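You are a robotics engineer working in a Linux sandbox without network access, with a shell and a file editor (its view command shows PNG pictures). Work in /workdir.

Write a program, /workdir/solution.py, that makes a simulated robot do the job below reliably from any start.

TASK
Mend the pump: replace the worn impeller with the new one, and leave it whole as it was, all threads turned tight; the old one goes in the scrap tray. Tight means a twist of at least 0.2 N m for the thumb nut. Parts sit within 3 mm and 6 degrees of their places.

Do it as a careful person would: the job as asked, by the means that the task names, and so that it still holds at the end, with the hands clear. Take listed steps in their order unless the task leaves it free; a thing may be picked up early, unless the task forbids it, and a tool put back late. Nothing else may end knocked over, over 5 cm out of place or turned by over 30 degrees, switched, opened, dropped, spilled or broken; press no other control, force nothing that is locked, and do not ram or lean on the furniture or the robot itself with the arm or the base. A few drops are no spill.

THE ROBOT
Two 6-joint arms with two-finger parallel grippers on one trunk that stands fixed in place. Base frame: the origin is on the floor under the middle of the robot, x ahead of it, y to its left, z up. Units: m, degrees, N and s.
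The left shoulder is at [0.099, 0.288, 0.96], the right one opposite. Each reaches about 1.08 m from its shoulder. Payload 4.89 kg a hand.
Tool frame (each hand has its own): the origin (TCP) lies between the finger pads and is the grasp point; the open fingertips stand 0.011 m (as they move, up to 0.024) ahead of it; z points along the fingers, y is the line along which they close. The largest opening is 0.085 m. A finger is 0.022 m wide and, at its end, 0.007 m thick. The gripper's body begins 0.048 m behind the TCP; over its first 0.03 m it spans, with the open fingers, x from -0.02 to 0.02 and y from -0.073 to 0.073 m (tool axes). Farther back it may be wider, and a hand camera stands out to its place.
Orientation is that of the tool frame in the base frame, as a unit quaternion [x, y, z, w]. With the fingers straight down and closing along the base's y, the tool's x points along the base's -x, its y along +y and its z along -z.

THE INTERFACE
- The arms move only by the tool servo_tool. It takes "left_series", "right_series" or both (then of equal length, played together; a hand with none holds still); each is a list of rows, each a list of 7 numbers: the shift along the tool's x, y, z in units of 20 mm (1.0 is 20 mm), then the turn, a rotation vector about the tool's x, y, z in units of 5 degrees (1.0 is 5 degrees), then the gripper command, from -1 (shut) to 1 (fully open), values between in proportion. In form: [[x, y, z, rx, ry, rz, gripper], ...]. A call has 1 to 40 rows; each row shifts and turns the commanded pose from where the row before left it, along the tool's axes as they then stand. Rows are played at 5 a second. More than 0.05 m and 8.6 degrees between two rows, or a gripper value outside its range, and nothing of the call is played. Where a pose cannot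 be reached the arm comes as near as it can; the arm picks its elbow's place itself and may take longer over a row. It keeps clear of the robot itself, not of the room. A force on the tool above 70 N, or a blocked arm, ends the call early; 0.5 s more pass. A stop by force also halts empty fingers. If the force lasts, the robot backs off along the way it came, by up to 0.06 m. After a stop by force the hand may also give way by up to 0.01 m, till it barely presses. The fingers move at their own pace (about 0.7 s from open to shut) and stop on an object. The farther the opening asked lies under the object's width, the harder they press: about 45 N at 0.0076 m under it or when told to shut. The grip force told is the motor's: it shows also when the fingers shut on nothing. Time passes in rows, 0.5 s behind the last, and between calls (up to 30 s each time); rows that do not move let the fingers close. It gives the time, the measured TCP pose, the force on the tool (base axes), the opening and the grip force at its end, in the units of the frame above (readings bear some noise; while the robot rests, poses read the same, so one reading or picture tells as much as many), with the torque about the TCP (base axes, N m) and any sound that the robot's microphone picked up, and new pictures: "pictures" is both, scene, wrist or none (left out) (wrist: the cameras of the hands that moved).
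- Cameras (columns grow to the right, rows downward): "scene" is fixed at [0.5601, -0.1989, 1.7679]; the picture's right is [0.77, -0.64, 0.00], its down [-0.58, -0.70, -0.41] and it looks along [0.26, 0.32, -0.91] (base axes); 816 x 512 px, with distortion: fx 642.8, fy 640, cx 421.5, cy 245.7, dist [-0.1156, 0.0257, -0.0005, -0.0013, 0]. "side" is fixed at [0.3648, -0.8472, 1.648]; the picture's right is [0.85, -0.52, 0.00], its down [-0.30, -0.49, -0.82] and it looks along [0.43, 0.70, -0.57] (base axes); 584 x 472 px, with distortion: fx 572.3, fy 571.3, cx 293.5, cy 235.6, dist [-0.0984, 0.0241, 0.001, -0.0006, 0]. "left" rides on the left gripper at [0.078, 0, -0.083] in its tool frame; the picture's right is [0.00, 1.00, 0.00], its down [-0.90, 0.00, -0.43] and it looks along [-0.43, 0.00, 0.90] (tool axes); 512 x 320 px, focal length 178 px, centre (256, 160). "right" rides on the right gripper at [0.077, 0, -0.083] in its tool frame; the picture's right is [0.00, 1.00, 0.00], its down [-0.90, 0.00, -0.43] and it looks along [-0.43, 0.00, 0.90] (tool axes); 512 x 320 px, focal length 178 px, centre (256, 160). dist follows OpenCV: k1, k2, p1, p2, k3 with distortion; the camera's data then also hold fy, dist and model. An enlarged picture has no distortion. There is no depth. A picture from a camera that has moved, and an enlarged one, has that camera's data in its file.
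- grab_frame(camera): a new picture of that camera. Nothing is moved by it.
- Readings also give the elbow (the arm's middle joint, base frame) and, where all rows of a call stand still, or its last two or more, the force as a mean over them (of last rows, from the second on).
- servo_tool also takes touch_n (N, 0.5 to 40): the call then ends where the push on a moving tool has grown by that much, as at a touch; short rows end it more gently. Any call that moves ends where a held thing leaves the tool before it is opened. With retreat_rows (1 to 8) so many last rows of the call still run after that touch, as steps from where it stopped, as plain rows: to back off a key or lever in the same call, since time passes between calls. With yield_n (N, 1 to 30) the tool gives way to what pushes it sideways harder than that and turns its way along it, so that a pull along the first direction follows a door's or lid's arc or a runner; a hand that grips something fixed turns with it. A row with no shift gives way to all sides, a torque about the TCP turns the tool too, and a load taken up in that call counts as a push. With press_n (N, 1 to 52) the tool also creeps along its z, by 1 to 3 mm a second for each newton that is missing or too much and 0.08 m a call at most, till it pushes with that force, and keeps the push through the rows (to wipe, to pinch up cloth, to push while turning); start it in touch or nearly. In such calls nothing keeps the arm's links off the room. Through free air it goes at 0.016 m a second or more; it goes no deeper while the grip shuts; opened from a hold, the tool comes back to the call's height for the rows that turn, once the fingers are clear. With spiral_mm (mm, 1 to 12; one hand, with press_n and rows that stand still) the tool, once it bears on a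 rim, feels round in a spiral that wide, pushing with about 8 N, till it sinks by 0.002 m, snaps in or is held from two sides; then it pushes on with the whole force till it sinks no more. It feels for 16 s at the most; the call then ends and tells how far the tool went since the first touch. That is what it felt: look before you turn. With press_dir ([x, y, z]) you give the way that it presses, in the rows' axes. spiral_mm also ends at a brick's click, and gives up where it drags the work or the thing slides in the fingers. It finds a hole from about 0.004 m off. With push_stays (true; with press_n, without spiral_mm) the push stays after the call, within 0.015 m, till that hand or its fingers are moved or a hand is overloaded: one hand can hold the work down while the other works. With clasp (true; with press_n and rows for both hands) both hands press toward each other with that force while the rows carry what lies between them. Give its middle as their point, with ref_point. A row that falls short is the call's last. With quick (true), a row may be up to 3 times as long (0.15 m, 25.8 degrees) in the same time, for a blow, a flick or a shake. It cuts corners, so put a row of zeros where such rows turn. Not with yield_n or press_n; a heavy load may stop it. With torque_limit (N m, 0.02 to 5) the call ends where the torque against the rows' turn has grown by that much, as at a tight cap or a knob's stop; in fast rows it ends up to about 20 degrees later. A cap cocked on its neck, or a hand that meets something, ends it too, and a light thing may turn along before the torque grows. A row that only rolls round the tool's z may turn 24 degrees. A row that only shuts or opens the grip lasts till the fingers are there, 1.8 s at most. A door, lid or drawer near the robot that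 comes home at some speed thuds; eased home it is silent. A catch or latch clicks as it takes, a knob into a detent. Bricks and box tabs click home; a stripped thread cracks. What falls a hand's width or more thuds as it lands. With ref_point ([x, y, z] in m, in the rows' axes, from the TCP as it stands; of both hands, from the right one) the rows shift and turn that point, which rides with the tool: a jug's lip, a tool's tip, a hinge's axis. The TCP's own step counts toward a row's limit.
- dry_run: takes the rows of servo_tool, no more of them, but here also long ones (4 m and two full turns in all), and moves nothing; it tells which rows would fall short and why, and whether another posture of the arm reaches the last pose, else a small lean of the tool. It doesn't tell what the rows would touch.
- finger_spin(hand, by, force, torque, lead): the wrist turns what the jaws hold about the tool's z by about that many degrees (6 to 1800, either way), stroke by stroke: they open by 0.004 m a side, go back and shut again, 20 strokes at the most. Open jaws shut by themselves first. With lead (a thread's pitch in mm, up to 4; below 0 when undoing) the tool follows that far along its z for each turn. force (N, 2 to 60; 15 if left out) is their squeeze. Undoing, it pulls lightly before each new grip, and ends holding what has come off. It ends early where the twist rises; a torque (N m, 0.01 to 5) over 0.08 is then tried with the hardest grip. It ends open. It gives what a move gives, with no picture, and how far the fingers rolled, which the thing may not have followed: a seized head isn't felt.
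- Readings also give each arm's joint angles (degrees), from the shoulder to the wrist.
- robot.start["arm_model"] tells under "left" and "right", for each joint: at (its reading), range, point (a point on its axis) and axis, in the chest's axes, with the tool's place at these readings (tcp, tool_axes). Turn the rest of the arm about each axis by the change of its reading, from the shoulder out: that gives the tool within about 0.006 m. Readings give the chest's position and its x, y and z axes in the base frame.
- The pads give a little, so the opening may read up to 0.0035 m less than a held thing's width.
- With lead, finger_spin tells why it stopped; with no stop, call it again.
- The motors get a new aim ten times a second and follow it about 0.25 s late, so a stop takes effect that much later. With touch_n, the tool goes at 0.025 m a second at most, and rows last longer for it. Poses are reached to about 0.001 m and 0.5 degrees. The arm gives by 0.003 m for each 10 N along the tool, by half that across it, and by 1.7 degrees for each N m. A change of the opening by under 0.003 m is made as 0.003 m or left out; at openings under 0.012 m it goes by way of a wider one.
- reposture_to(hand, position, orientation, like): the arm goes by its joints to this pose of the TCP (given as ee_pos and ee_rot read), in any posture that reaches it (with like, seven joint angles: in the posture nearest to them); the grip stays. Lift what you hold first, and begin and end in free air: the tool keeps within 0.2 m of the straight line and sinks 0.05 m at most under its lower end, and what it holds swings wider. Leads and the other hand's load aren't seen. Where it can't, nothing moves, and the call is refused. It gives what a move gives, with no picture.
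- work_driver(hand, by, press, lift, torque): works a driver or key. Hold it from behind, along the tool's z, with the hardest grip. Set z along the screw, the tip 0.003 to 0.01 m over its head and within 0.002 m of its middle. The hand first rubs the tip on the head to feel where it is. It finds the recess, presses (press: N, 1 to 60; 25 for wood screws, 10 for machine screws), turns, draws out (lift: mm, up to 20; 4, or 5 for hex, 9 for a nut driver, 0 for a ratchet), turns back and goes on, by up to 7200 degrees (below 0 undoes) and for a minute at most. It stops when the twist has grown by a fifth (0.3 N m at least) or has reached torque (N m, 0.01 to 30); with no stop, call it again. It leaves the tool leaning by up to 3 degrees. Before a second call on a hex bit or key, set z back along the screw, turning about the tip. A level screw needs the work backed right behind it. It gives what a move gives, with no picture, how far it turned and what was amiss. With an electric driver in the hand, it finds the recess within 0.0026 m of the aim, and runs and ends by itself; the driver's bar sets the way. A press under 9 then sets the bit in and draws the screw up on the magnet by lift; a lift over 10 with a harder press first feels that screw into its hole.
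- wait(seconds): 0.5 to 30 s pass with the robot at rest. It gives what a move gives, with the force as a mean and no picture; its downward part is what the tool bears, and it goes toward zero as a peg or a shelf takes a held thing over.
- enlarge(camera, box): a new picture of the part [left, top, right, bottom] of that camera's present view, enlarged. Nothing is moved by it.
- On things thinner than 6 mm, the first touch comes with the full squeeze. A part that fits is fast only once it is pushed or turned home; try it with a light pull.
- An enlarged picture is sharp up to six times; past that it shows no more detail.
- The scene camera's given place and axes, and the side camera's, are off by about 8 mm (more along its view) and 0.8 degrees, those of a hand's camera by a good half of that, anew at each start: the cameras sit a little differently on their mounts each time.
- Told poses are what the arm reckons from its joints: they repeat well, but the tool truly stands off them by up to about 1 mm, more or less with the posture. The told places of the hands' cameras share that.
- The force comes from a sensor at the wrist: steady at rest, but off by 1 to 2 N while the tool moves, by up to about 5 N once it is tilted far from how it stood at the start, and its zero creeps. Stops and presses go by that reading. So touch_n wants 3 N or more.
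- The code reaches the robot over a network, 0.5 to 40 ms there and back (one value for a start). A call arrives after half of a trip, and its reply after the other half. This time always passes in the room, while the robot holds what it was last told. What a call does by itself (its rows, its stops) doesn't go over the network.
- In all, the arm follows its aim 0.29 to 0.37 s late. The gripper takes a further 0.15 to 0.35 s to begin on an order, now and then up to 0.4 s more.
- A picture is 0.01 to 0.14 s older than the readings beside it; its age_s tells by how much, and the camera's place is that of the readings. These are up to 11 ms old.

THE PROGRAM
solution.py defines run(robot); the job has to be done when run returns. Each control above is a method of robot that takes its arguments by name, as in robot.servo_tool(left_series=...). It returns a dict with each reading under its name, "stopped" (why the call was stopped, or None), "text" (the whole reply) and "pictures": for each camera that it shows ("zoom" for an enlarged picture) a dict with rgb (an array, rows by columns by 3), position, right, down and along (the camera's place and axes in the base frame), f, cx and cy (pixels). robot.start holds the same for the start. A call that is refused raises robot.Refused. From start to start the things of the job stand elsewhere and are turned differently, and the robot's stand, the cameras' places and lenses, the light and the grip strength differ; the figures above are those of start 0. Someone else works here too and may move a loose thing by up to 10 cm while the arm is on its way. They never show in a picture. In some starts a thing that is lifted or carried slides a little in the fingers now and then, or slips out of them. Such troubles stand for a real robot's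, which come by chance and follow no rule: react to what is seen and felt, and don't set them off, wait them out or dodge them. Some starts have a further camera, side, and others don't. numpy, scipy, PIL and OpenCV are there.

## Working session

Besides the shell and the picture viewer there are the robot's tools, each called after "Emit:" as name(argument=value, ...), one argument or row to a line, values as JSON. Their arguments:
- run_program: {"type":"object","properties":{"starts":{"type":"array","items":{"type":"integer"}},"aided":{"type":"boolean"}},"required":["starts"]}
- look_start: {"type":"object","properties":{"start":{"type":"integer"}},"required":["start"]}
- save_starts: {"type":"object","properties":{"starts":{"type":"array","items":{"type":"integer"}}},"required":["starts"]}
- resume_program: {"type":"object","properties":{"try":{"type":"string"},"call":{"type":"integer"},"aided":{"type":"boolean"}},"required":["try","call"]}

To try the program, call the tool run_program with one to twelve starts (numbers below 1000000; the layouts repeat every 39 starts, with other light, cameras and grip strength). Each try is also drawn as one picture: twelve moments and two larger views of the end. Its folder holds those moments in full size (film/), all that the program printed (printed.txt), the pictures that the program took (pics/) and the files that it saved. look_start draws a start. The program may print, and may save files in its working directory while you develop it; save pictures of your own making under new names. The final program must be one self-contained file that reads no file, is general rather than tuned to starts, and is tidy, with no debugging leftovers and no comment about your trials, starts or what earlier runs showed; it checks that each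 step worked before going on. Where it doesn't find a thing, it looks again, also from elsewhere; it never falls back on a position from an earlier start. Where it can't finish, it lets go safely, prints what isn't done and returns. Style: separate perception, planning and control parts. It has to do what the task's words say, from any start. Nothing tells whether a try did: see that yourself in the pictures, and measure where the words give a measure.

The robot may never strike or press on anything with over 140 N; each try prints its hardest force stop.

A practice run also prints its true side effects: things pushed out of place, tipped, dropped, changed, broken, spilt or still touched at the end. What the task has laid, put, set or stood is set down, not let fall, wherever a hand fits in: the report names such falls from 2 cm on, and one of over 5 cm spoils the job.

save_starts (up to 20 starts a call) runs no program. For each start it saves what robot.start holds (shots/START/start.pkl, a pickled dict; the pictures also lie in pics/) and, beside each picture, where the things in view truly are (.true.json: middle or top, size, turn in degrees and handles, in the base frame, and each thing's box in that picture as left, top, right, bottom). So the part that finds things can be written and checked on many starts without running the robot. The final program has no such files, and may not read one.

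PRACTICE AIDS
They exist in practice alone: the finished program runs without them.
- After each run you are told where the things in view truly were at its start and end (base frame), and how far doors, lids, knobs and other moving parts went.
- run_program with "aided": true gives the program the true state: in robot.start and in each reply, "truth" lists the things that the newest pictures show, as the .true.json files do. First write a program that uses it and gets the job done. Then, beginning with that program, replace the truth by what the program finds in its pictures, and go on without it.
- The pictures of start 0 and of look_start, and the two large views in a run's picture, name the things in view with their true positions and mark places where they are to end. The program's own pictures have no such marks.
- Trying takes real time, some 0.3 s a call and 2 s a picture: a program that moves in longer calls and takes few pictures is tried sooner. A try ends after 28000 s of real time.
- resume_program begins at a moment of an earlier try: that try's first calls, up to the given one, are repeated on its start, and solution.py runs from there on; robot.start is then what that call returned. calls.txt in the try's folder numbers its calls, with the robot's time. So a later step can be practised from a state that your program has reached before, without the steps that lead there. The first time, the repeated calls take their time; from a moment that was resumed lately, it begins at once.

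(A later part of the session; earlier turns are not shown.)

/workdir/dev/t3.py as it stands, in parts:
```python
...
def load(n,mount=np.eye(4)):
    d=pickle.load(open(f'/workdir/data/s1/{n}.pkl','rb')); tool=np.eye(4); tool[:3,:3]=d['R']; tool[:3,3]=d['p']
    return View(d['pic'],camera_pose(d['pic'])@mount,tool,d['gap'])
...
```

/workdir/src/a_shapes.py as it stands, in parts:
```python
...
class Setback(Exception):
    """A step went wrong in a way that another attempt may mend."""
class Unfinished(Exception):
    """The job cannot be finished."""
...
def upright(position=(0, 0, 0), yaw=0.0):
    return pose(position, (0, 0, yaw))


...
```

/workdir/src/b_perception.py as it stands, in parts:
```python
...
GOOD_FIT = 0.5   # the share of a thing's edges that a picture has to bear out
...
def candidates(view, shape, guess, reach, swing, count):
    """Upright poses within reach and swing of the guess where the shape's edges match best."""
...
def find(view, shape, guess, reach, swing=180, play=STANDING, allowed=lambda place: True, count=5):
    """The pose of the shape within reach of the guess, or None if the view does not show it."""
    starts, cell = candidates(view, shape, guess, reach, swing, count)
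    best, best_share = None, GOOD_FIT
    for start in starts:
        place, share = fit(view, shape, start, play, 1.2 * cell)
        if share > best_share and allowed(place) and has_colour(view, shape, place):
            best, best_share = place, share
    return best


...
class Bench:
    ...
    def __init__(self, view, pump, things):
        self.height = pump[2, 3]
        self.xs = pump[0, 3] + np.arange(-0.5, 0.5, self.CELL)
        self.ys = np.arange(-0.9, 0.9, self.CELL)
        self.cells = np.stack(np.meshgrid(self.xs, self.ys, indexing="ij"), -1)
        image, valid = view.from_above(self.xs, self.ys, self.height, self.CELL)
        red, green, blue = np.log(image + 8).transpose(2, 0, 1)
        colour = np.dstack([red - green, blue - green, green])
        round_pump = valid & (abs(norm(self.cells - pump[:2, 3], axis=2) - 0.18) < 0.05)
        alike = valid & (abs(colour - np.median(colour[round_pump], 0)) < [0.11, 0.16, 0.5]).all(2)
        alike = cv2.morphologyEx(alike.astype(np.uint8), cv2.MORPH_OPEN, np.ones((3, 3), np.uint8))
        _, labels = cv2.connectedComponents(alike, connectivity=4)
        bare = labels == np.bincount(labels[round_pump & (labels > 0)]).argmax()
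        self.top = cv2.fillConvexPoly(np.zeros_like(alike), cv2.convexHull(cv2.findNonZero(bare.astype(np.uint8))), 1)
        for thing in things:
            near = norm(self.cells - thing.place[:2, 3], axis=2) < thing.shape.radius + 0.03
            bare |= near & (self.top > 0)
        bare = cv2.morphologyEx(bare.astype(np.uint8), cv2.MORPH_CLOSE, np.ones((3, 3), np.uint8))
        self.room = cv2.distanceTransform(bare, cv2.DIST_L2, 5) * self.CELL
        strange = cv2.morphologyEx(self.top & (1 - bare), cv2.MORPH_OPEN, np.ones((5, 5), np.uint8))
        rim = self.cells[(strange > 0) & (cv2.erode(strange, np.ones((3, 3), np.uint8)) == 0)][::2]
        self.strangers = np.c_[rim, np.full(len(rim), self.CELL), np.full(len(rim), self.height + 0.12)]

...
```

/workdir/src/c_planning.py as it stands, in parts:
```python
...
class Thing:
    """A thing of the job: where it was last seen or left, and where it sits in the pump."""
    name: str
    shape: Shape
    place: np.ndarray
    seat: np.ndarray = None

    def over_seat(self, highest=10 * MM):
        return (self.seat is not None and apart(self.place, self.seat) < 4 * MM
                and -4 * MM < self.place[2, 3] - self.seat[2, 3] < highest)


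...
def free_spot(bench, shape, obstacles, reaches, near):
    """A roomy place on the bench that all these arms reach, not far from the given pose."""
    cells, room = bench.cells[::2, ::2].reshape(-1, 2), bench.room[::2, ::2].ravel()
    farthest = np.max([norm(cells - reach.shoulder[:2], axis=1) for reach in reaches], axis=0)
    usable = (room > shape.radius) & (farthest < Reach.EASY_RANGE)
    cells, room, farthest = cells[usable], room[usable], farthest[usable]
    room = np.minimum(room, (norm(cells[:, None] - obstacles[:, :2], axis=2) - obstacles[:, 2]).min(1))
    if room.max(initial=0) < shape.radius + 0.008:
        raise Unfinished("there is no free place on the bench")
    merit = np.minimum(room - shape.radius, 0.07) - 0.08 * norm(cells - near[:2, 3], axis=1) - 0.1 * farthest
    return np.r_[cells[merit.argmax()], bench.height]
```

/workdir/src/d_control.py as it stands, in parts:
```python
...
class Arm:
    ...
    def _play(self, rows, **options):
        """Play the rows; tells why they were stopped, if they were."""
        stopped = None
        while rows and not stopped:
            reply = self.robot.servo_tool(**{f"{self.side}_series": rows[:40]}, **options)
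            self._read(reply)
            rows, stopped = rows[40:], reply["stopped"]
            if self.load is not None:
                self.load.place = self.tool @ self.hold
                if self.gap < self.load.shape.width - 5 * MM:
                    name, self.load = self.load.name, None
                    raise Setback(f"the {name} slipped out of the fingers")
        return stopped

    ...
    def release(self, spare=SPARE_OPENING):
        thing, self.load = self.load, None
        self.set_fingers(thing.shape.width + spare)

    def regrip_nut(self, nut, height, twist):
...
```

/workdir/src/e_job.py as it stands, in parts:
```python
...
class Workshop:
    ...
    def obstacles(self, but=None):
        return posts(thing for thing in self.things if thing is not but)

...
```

View /workdir/start0/pics/000_scene.png

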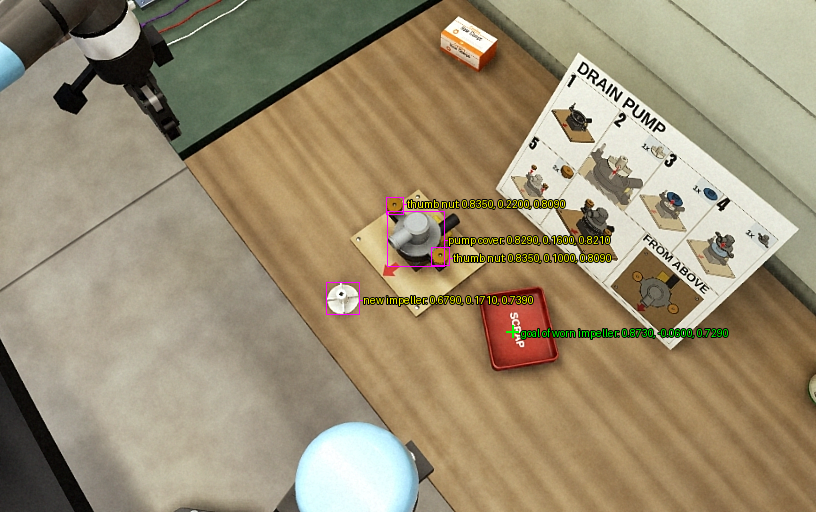

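```bash
cd /workdir; cat dev/t_common.py; cat dev/t1.py; cat dev/t4.py; ls runs/009_start1 | head; cat runs/009_start1/calls.txt | head -20; cat shots/1/pics/*scene.true.json | head -80
```

```text
import pickle,json,time,glob,sys,os
src=''.join(open(f).read() for f in sorted(glob.glob('/workdir/src/[a-z]_*.py')))
exec(compile(src,'src','exec'))
np.set_printoptions(precision=2,suppress=True,linewidth=200)
def overlay(view,items,k=2.0,crop=None,txt=''):
    im=cv2.resize(np.clip(view.image,0,255).astype('u1')[:,:,::-1],None,fx=k,fy=k,interpolation=cv2.INTER_CUBIC)
    for shape,place in items:
        if place is None: continue
        w=apply(place,shape.points); seen=view.sees(w)&~hidden_by_solids(shape.solids,shape.points,apply(inv(place),view.frame[:3,3]))
        for (u,v),s in zip((view.project(w)+.5)*k-.5,seen):
            if abs(u)<1e4 and abs(v)<1e4: cv2.circle(im,(int(u*16),int(v*16)),14,(0,255,0) if s else (255,0,255),-1,cv2.LINE_AA,4)
    if crop is not None:
        u,v=(view.project(crop[0])*k).astype(int); h=crop[1]; im=np.pad(im,((h,h),(h,h),(0,0)))[v:v+2*h,u:u+2*h].copy()
    cv2.putText(im,txt,(3,16),0,0.55,(255,255,0),2)
    return im
def sheet(T,cols,out='/workdir/dev/m.png'):
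    T=list(T)
    while len(T)%cols: T.append(T[0]*0)
    cv2.imwrite(out,np.vstack([np.hstack(T[i:i+cols]) for i in range(0,len(T),cols)]))
def truth(s,cam='scene'):
    j=json.load(open(f'/workdir/shots/{s}/pics/000_{cam}.true.json')); L=j if isinstance(j,list) else j['things']
    return {t['name']:t for t in L}
def show(p): return None if p is None else np.r_[p[:3,3]*1000,turn_of(p)]
exec(open('/workdir/dev/t_common.py').read())
T=[]
for s in range(20):
    P=pickle.load(open(f'/workdir/shots/{s}/start.pkl','rb'))['pictures']; v=View(P['scene'],camera_pose(P['scene'])); tr=truth(s)
    out=[];items=[]
    for shape,name in((WHOLE_PUMP,'pump cover'),(NEW_IMPELLER,'new impeller'),(TRAY,'scrap tray')):
        t=time.time(); starts,cell=candidates(v,shape,upright((0.85,0,0.725)),0.5,180,5); t=time.time()-t
        R=[fit(v,shape,st,UNSURE_HEIGHT,1.2*cell) for st in starts]
        c=np.array(tr[name].get('centre',tr[name].get('top')))[:2]+([0.006,0] if 'cover' in name else 0)
        out.append(f"{name[:4]} {t:.1f}s "+' '.join(f"{'*' if norm(p[:2,3]-c)<0.04 else ''}{q:.2f}{'' if has_colour(v,shape,p) else 'c'}" for p,q in R)+f" z{R[0][0][2,3]:.3f}")
        items.append((shape,R[0][0]))
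    print(s,round(v.faintest,1),' | '.join(out))
    if s<8: T.append(overlay(v,items,3,(np.array([0.83,0.02,0.75]),480)))
sheet(T[:4],2)
exec(open('/workdir/dev/t_common.py').read())
class A: pass
T=[]
for s in range(20):
    st=pickle.load(open(f'/workdir/shots/{s}/start.pkl','rb')); P=st['pictures']; v=View(P['scene'],camera_pose(P['scene'])); tr=truth(s)
    c=tr['pump cover']['centre']; true=upright((c[0]+.006,c[1],.725))
    p=find(v,WHOLE_PUMP,upright((0.85,0,0.73)),0.5,play=UNSURE_HEIGHT); v.frame=true@inv(p)@v.frame
    pump=Thing('p',WHOLE_PUMP,true); th=[pump]
    for shape,name in((NEW_IMPELLER,'new impeller'),(TRAY,'scrap tray')):
        q=find(v,shape,true,0.7,play=STANDING+[0,0,.004,0,0,0],count=10); th.append(Thing(name,shape,q))
    err=[show(t.place)[:3]-np.r_[tr[t.name].get('centre',tr[t.name].get('top'))[:2],.725]*1000 for t in th[1:]]
    b=Bench(v,true,th)
    arms=[]
    for side in('left','right'):
        a=A(); a.side=side; a.reach=Reach(st,side); arms.append(a)
    im=v.from_above(b.xs,b.ys,.725,b.CELL)[0][:,:,::-1].astype('u1').copy(); im[b.room==0]//=3; im=cv2.resize(im,None,fx=2,fy=2)
    px=lambda x,y:(int((y-b.ys[0])/b.CELL*2),int((x-b.xs[0])/b.CELL*2))
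    for r in b.strangers: cv2.circle(im,px(*r[:2]),1,(255,0,255),-1)
    t=time.time()
    for shape,rs in((NUT,arms[:1]),(NUT,arms[:1]),(COVER,arms[:1]),(PLATE,arms[:1]),(WORN_IMPELLER,arms)):
        sp=free_spot(b,shape,posts(th),[a.reach for a in rs],true); th.append(Thing('x',shape,upright(sp))); cv2.circle(im,px(*sp[:2]),int(shape.radius/b.CELL*2),(0,255,0),1)
    pump.shape=PUMP_BODY; new=th[1]; new.seat=raised(true,.052)
    ob=np.vstack([posts([t for t in th[:-1] if t is not new]),b.strangers])
    def d(g): return None if g is None else (g[0].side,round(lean_of(g[1])),round(g[0].reach.twist(X.place@g[1])),round(clearance(apply(X.place@g[1],hand_points(.034)),ob)*1000))
    X=new; g=d(plan_grasp(arms[:1],new,(0,),ob,seat_poses(new),4)) or ('relay',d(plan_grasp(arms,new,TILTS,ob)))
    X=Thing('w',WORN_IMPELLER,new.seat); goals=any_yaw(th[2].place[:3,3]); g2=d(plan_grasp(arms,X,(0,),ob[:0],goals,4))
    X=th[-1]; g2=g2 or ('relay',d(plan_grasp(arms,X,TILTS,ob,goals,4)))
    a=arms[0].reach; sl=min(a.slack(true@pose((0,y,.076))@grip_pose(NUT,0)) for y in(-.06,.06))
    print(s,err,'new',g,'worn',g2,'nut slack',round(sl*1000),round(time.time()-t,1),'twist',round(a.twist(np.r_[np.c_[Rotation.from_quat(st['left_ee_rot']).as_matrix(),st['left_ee_pos']],[[0,0,0,1]]]),1),st['left_joint angles'][6],round(arms[1].reach.twist(np.r_[np.c_[Rotation.from_quat(st['right_ee_rot']).as_matrix(),st['right_ee_pos']],[[0,0,0,1]]]),1),st['right_joint angles'][6])
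    T.append(np.ascontiguousarray(im[70:350,110:610][::-1,::-1]))
sheet(T,4)
calls.txt
film
film.png
pics
printed.txt
solution.py
1 4.0 s servo_tool
2 4.0 s grab_frame
3 5.5 s servo_tool
4 7.0 s servo_tool
5 7.0 s enlarge
6 8.3 s servo_tool
7 9.6 s servo_tool
8 10.9 s servo_tool
9 11.0 s enlarge
10 12.3 s servo_tool
11 13.6 s servo_tool
12 14.9 s servo_tool
13 14.9 s enlarge
14 17.6 s servo_tool
15 18.9 s servo_tool
16 20.5 s servo_tool
17 20.5 s enlarge
18 21.9 s servo_tool
19 23.2 s servo_tool
20 24.7 s servo_tool
{"time_s": 0.0, "things": [{"name": "new impeller", "centre": [0.673, -0.09, 0.739], "size": [0.052, 0.052, 0.028], "yaw": -26.0, "tilt": 0, "foot_top_z": [0.725, 0.753], "box": [443, 312, 476, 342]}, {"name": "pump cover", "centre": [0.829, 0.06, 0.821], "size": [0.139, 0.091, 0.05], "yaw": -90.0, "tilt": 0, "foot_top_z": [0.796, 0.846], "box": [303, 241, 377, 289]}, {"name": "thumb nut", "centre": [0.835, 0.12, 0.809], "size": [0.026, 0.026, 0.017], "yaw": -90.0, "tilt": 0, "foot_top_z": [0.801, 0.818], "box": [292, 266, 310, 284]}, {"name": "thumb nut", "centre": [0.835, 0.0, 0.809], "size": [0.026, 0.026, 0.017], "yaw": -90.0, "tilt": 0, "foot_top_z": [0.801, 0.818], "box": [362, 238, 379, 256]}, {"name": "scrap tray", "top": [0.855, -0.158, 0.729], "size": [0.116, 0.096], "yaw": 157.0}, {"name": "scrap tray", "centre": [0.855, -0.158, 0.737], "size": [0.13, 0.11, 0.025], "yaw": 157.0, "tilt": 0, "foot_top_z": [0.725, 0.75], "box": [420, 186, 483, 257]}]}
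```

```bash
cd /workdir; python3 - <<'EOF'
import re
def sub(path, old, new):
    s=open(path).read()
    assert s.count(old)==1,(path,old,s.count(old))
    open(path,'w').write(s.replace(old,new))
b='src/b_perception.py'
sub(b,"""    starts, cell = candidates(view, shape, guess, reach, swing, count)
    best, best_share = None, GOOD_FIT
""","""    starts, cell = candidates(view, shape, guess, reach, swing, count)
    if shape.period == 360 and swing >= 180:
        starts += [start @ upright(yaw=180) for start in starts[:2]]
    best, best_share = None, GOOD_FIT
""")
sub(b,"[0.11, 0.16, 0.5]","[0.08, 0.105, 0.5]")
c='src/c_planning.py'
sub(c,"""    seat: np.ndarray = None

    def over_seat(self, highest=10 * MM):
        return (self.seat is not None and apart""","""    seat: np.ndarray = None
    lost: bool = False

    def over_seat(self, highest=10 * MM):
        return (not self.lost and self.seat is not None and apart""")
sub(c,"""    room = np.minimum(room, (norm(cells[:, None] - obstacles[:, :2], axis=2) - obstacles[:, 2]).min(1))
    if room.max(initial=0) < shape.radius + 0.008:
        raise Unfinished("there is no free place on the bench")
    merit = np.minimum(room - shape.radius, 0.07) - 0.08 * norm(cells - near[:2, 3], axis=1) - 0.1 * farthest
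    return""","""    elbow_room = (norm(cells[:, None] - obstacles[:, :2], axis=2) - obstacles[:, 2]).min(1)
    merit = (np.minimum(elbow_room - shape.radius, 0.045) + 0.6 * np.minimum(room - shape.radius, 0.08)
             - 0.08 * norm(cells - near[:2, 3], axis=1) - 0.15 * farthest)
    merit[np.minimum(room, elbow_room) < shape.radius + 0.008] = -np.inf
    if merit.max(initial=-np.inf) == -np.inf:
        raise Unfinished("there is no free place on the bench")
    return""")
d='src/d_control.py'
sub(d,"""                    name, self.load = self.load.name, None
                    raise Setback(f"the {name} slipped out of the fingers")""","""                    thing, self.load = self.load, None
                    thing.lost = True
                    raise Setback(f"the {thing.name} slipped out of the fingers")""")
EOF
python3 dev/t4.py
```

```text
0 [array([-0.97, -0.07, -0.03]), array([-0.65, -1.86,  1.29])] new ('left', 0, 24, 45) worn ('relay', ('right', 0, -13, 43)) nut slack 81 0.2 twist -16.3 -16.3 -14.9 14.8
1 [array([ 0.1 , -0.7 , -0.07]), array([-0.95,  0.85, -0.56])] new ('left', 0, 4, 58) worn ('relay', ('right', 0, -22, 15)) nut slack 38 0.4 twist -1.5 -1.6 6.8 -6.8
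2 [array([ 0.29, -1.87,  0.45]), array([-3.26, -0.37, -0.78])] new ('relay', ('right', 0, 6, 51)) worn ('relay', ('right', 0, -29, 43)) nut slack 81 0.7 twist 0.5 0.5 -8.9 8.9
3 [array([ 0.84, -0.75, -0.28]), array([-1.23, -1.79,  3.69])] new ('left', 0, 17, 52) worn ('relay', ('right', 0, -21, 25)) nut slack 114 0.6 twist -11.5 -11.5 -12.0 11.9
4 [array([ 0.07, -0.44, -0.  ]), array([-1.63, -0.18,  1.13])] new ('relay', ('right', 0, -16, 41)) worn ('relay', ('right', 0, -26, 49)) nut slack 15 0.5 twist -1.7 -1.7 -11.6 11.6
5 [array([ 0.14,  0.56, -0.15]), array([-5.45,  3.18, -0.81])] new ('left', 0, -78, 16) worn ('relay', ('right', 0, -28, 49)) nut slack 60 0.4 twist -6.4 -6.4 -15.6 15.7
6 [array([-0.14, -0.58,  0.62]), array([ 0.01, -0.06, -0.21])] new ('left', 0, 11, 35) worn ('relay', ('right', 0, -28, 49)) nut slack 60 0.2 twist -3.1 -3.1 -12.7 12.6
7 [array([-0.95, -1.17,  0.24]), array([-0.3 , -2.22,  0.79])] new ('left', 0, 29, 53) worn ('relay', ('right', 0, -25, 46)) nut slack 81 0.6 twist -7.5 -7.5 -6.8 6.8
8 [array([-0.17, -0.09,  0.22]), array([ 0.  , -1.22,  1.04])] new ('left', 0, -19, 14) worn ('relay', ('right', 0, -16, 43)) nut slack 51 0.7 twist -8.4 -8.4 -10.3 10.3
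9 [array([-0.39, -0.52,  0.5 ]), array([-0.15, -0.27,  0.34])] new ('relay', ('left', 10, -37, 35)) worn ('relay', ('right', 0, -20, 43)) nut slack 65 0.6 twist -15.6 -15.6 -15.9 15.8
10 [array([ 0.06, -0.95,  0.66]), array([-3.88,  0.06, -0.46])] new ('relay', ('left', 10, 121, 15)) worn ('relay', ('right', 0, -19, 49)) nut slack 15 0.5 twist 3.9 3.8 -12.9 13.0
11 [array([-0.23, -0.47, -0.24]), array([ 0.29,  0.73, -0.24])] new ('left', 0, -7, 60) worn ('relay', ('right', 0, -22, 49)) nut slack 15 0.6 twist -3.1 -3.1 -9.8 9.8
12 [array([-0.04, -0.1 ,  0.44]), array([-0.39, -3.8 , -0.9 ])] new ('relay', ('right', 10, -6, 14)) worn ('relay', ('right', 0, -16, 49)) nut slack 38 0.7 twist 11.1 11.1 7.9 -7.9
13 [array([-0.6 , -0.75,  0.34]), array([-0.75, -0.68,  0.74])] new ('left', 0, -64, 15) worn ('relay', ('right', 10, -20, 19)) nut slack 81 0.5 twist 6.2 6.2 -7.9 7.9
14 [array([-0.33, -1.1 ,  0.36]), array([-0.68,  8.86,  0.49])] new ('left', 0, 16, 25) worn ('relay', ('right', 0, -23, 51)) nut slack 80 0.6 twist -3.3 -3.3 -16.0 16.0
15 [array([-0.45, -1.44,  1.16]), array([ 2.32, -0.5 ,  0.46])] new ('relay', ('right', 0, 4, 59)) worn ('relay', ('right', 0, -20, 49)) nut slack 60 0.6 twist 7.8 7.7 -11.6 11.5
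16 [array([-33.49, 308.19,   0.05]), array([-39.23, 879.88,   0.5 ])] new ('left', 0, -41, 28) worn ('left', 0, 9, 2) nut slack 81 0.1 twist -9.9 -10.0 -14.3 14.3
17 [array([-0.77, -1.91, -0.43]), array([ 0.02, -1.45,  0.08])] new ('left', 0, -120, 6) worn ('relay', ('right', 0, -116, 20)) nut slack 81 0.6 twist -0.4 -0.5 -10.4 10.4
18 [array([-0.79, -2.09,  0.85]), array([-0.27, -7.94,  1.24])] new ('left', 0, 1, 50) worn ('relay', ('right', 0, -29, 43)) nut slack 81 0.6 twist -0.0 0.0 -14.3 14.3
19 [array([-0.32, -1.62,  0.86]), array([-1.47, -3.16,  0.67])] new ('relay', ('left', 18, 5, 47)) worn ('left', 0, 2, 2) nut slack 65 0.1 twist -5.7 -5.7 -17.4 17.3
```

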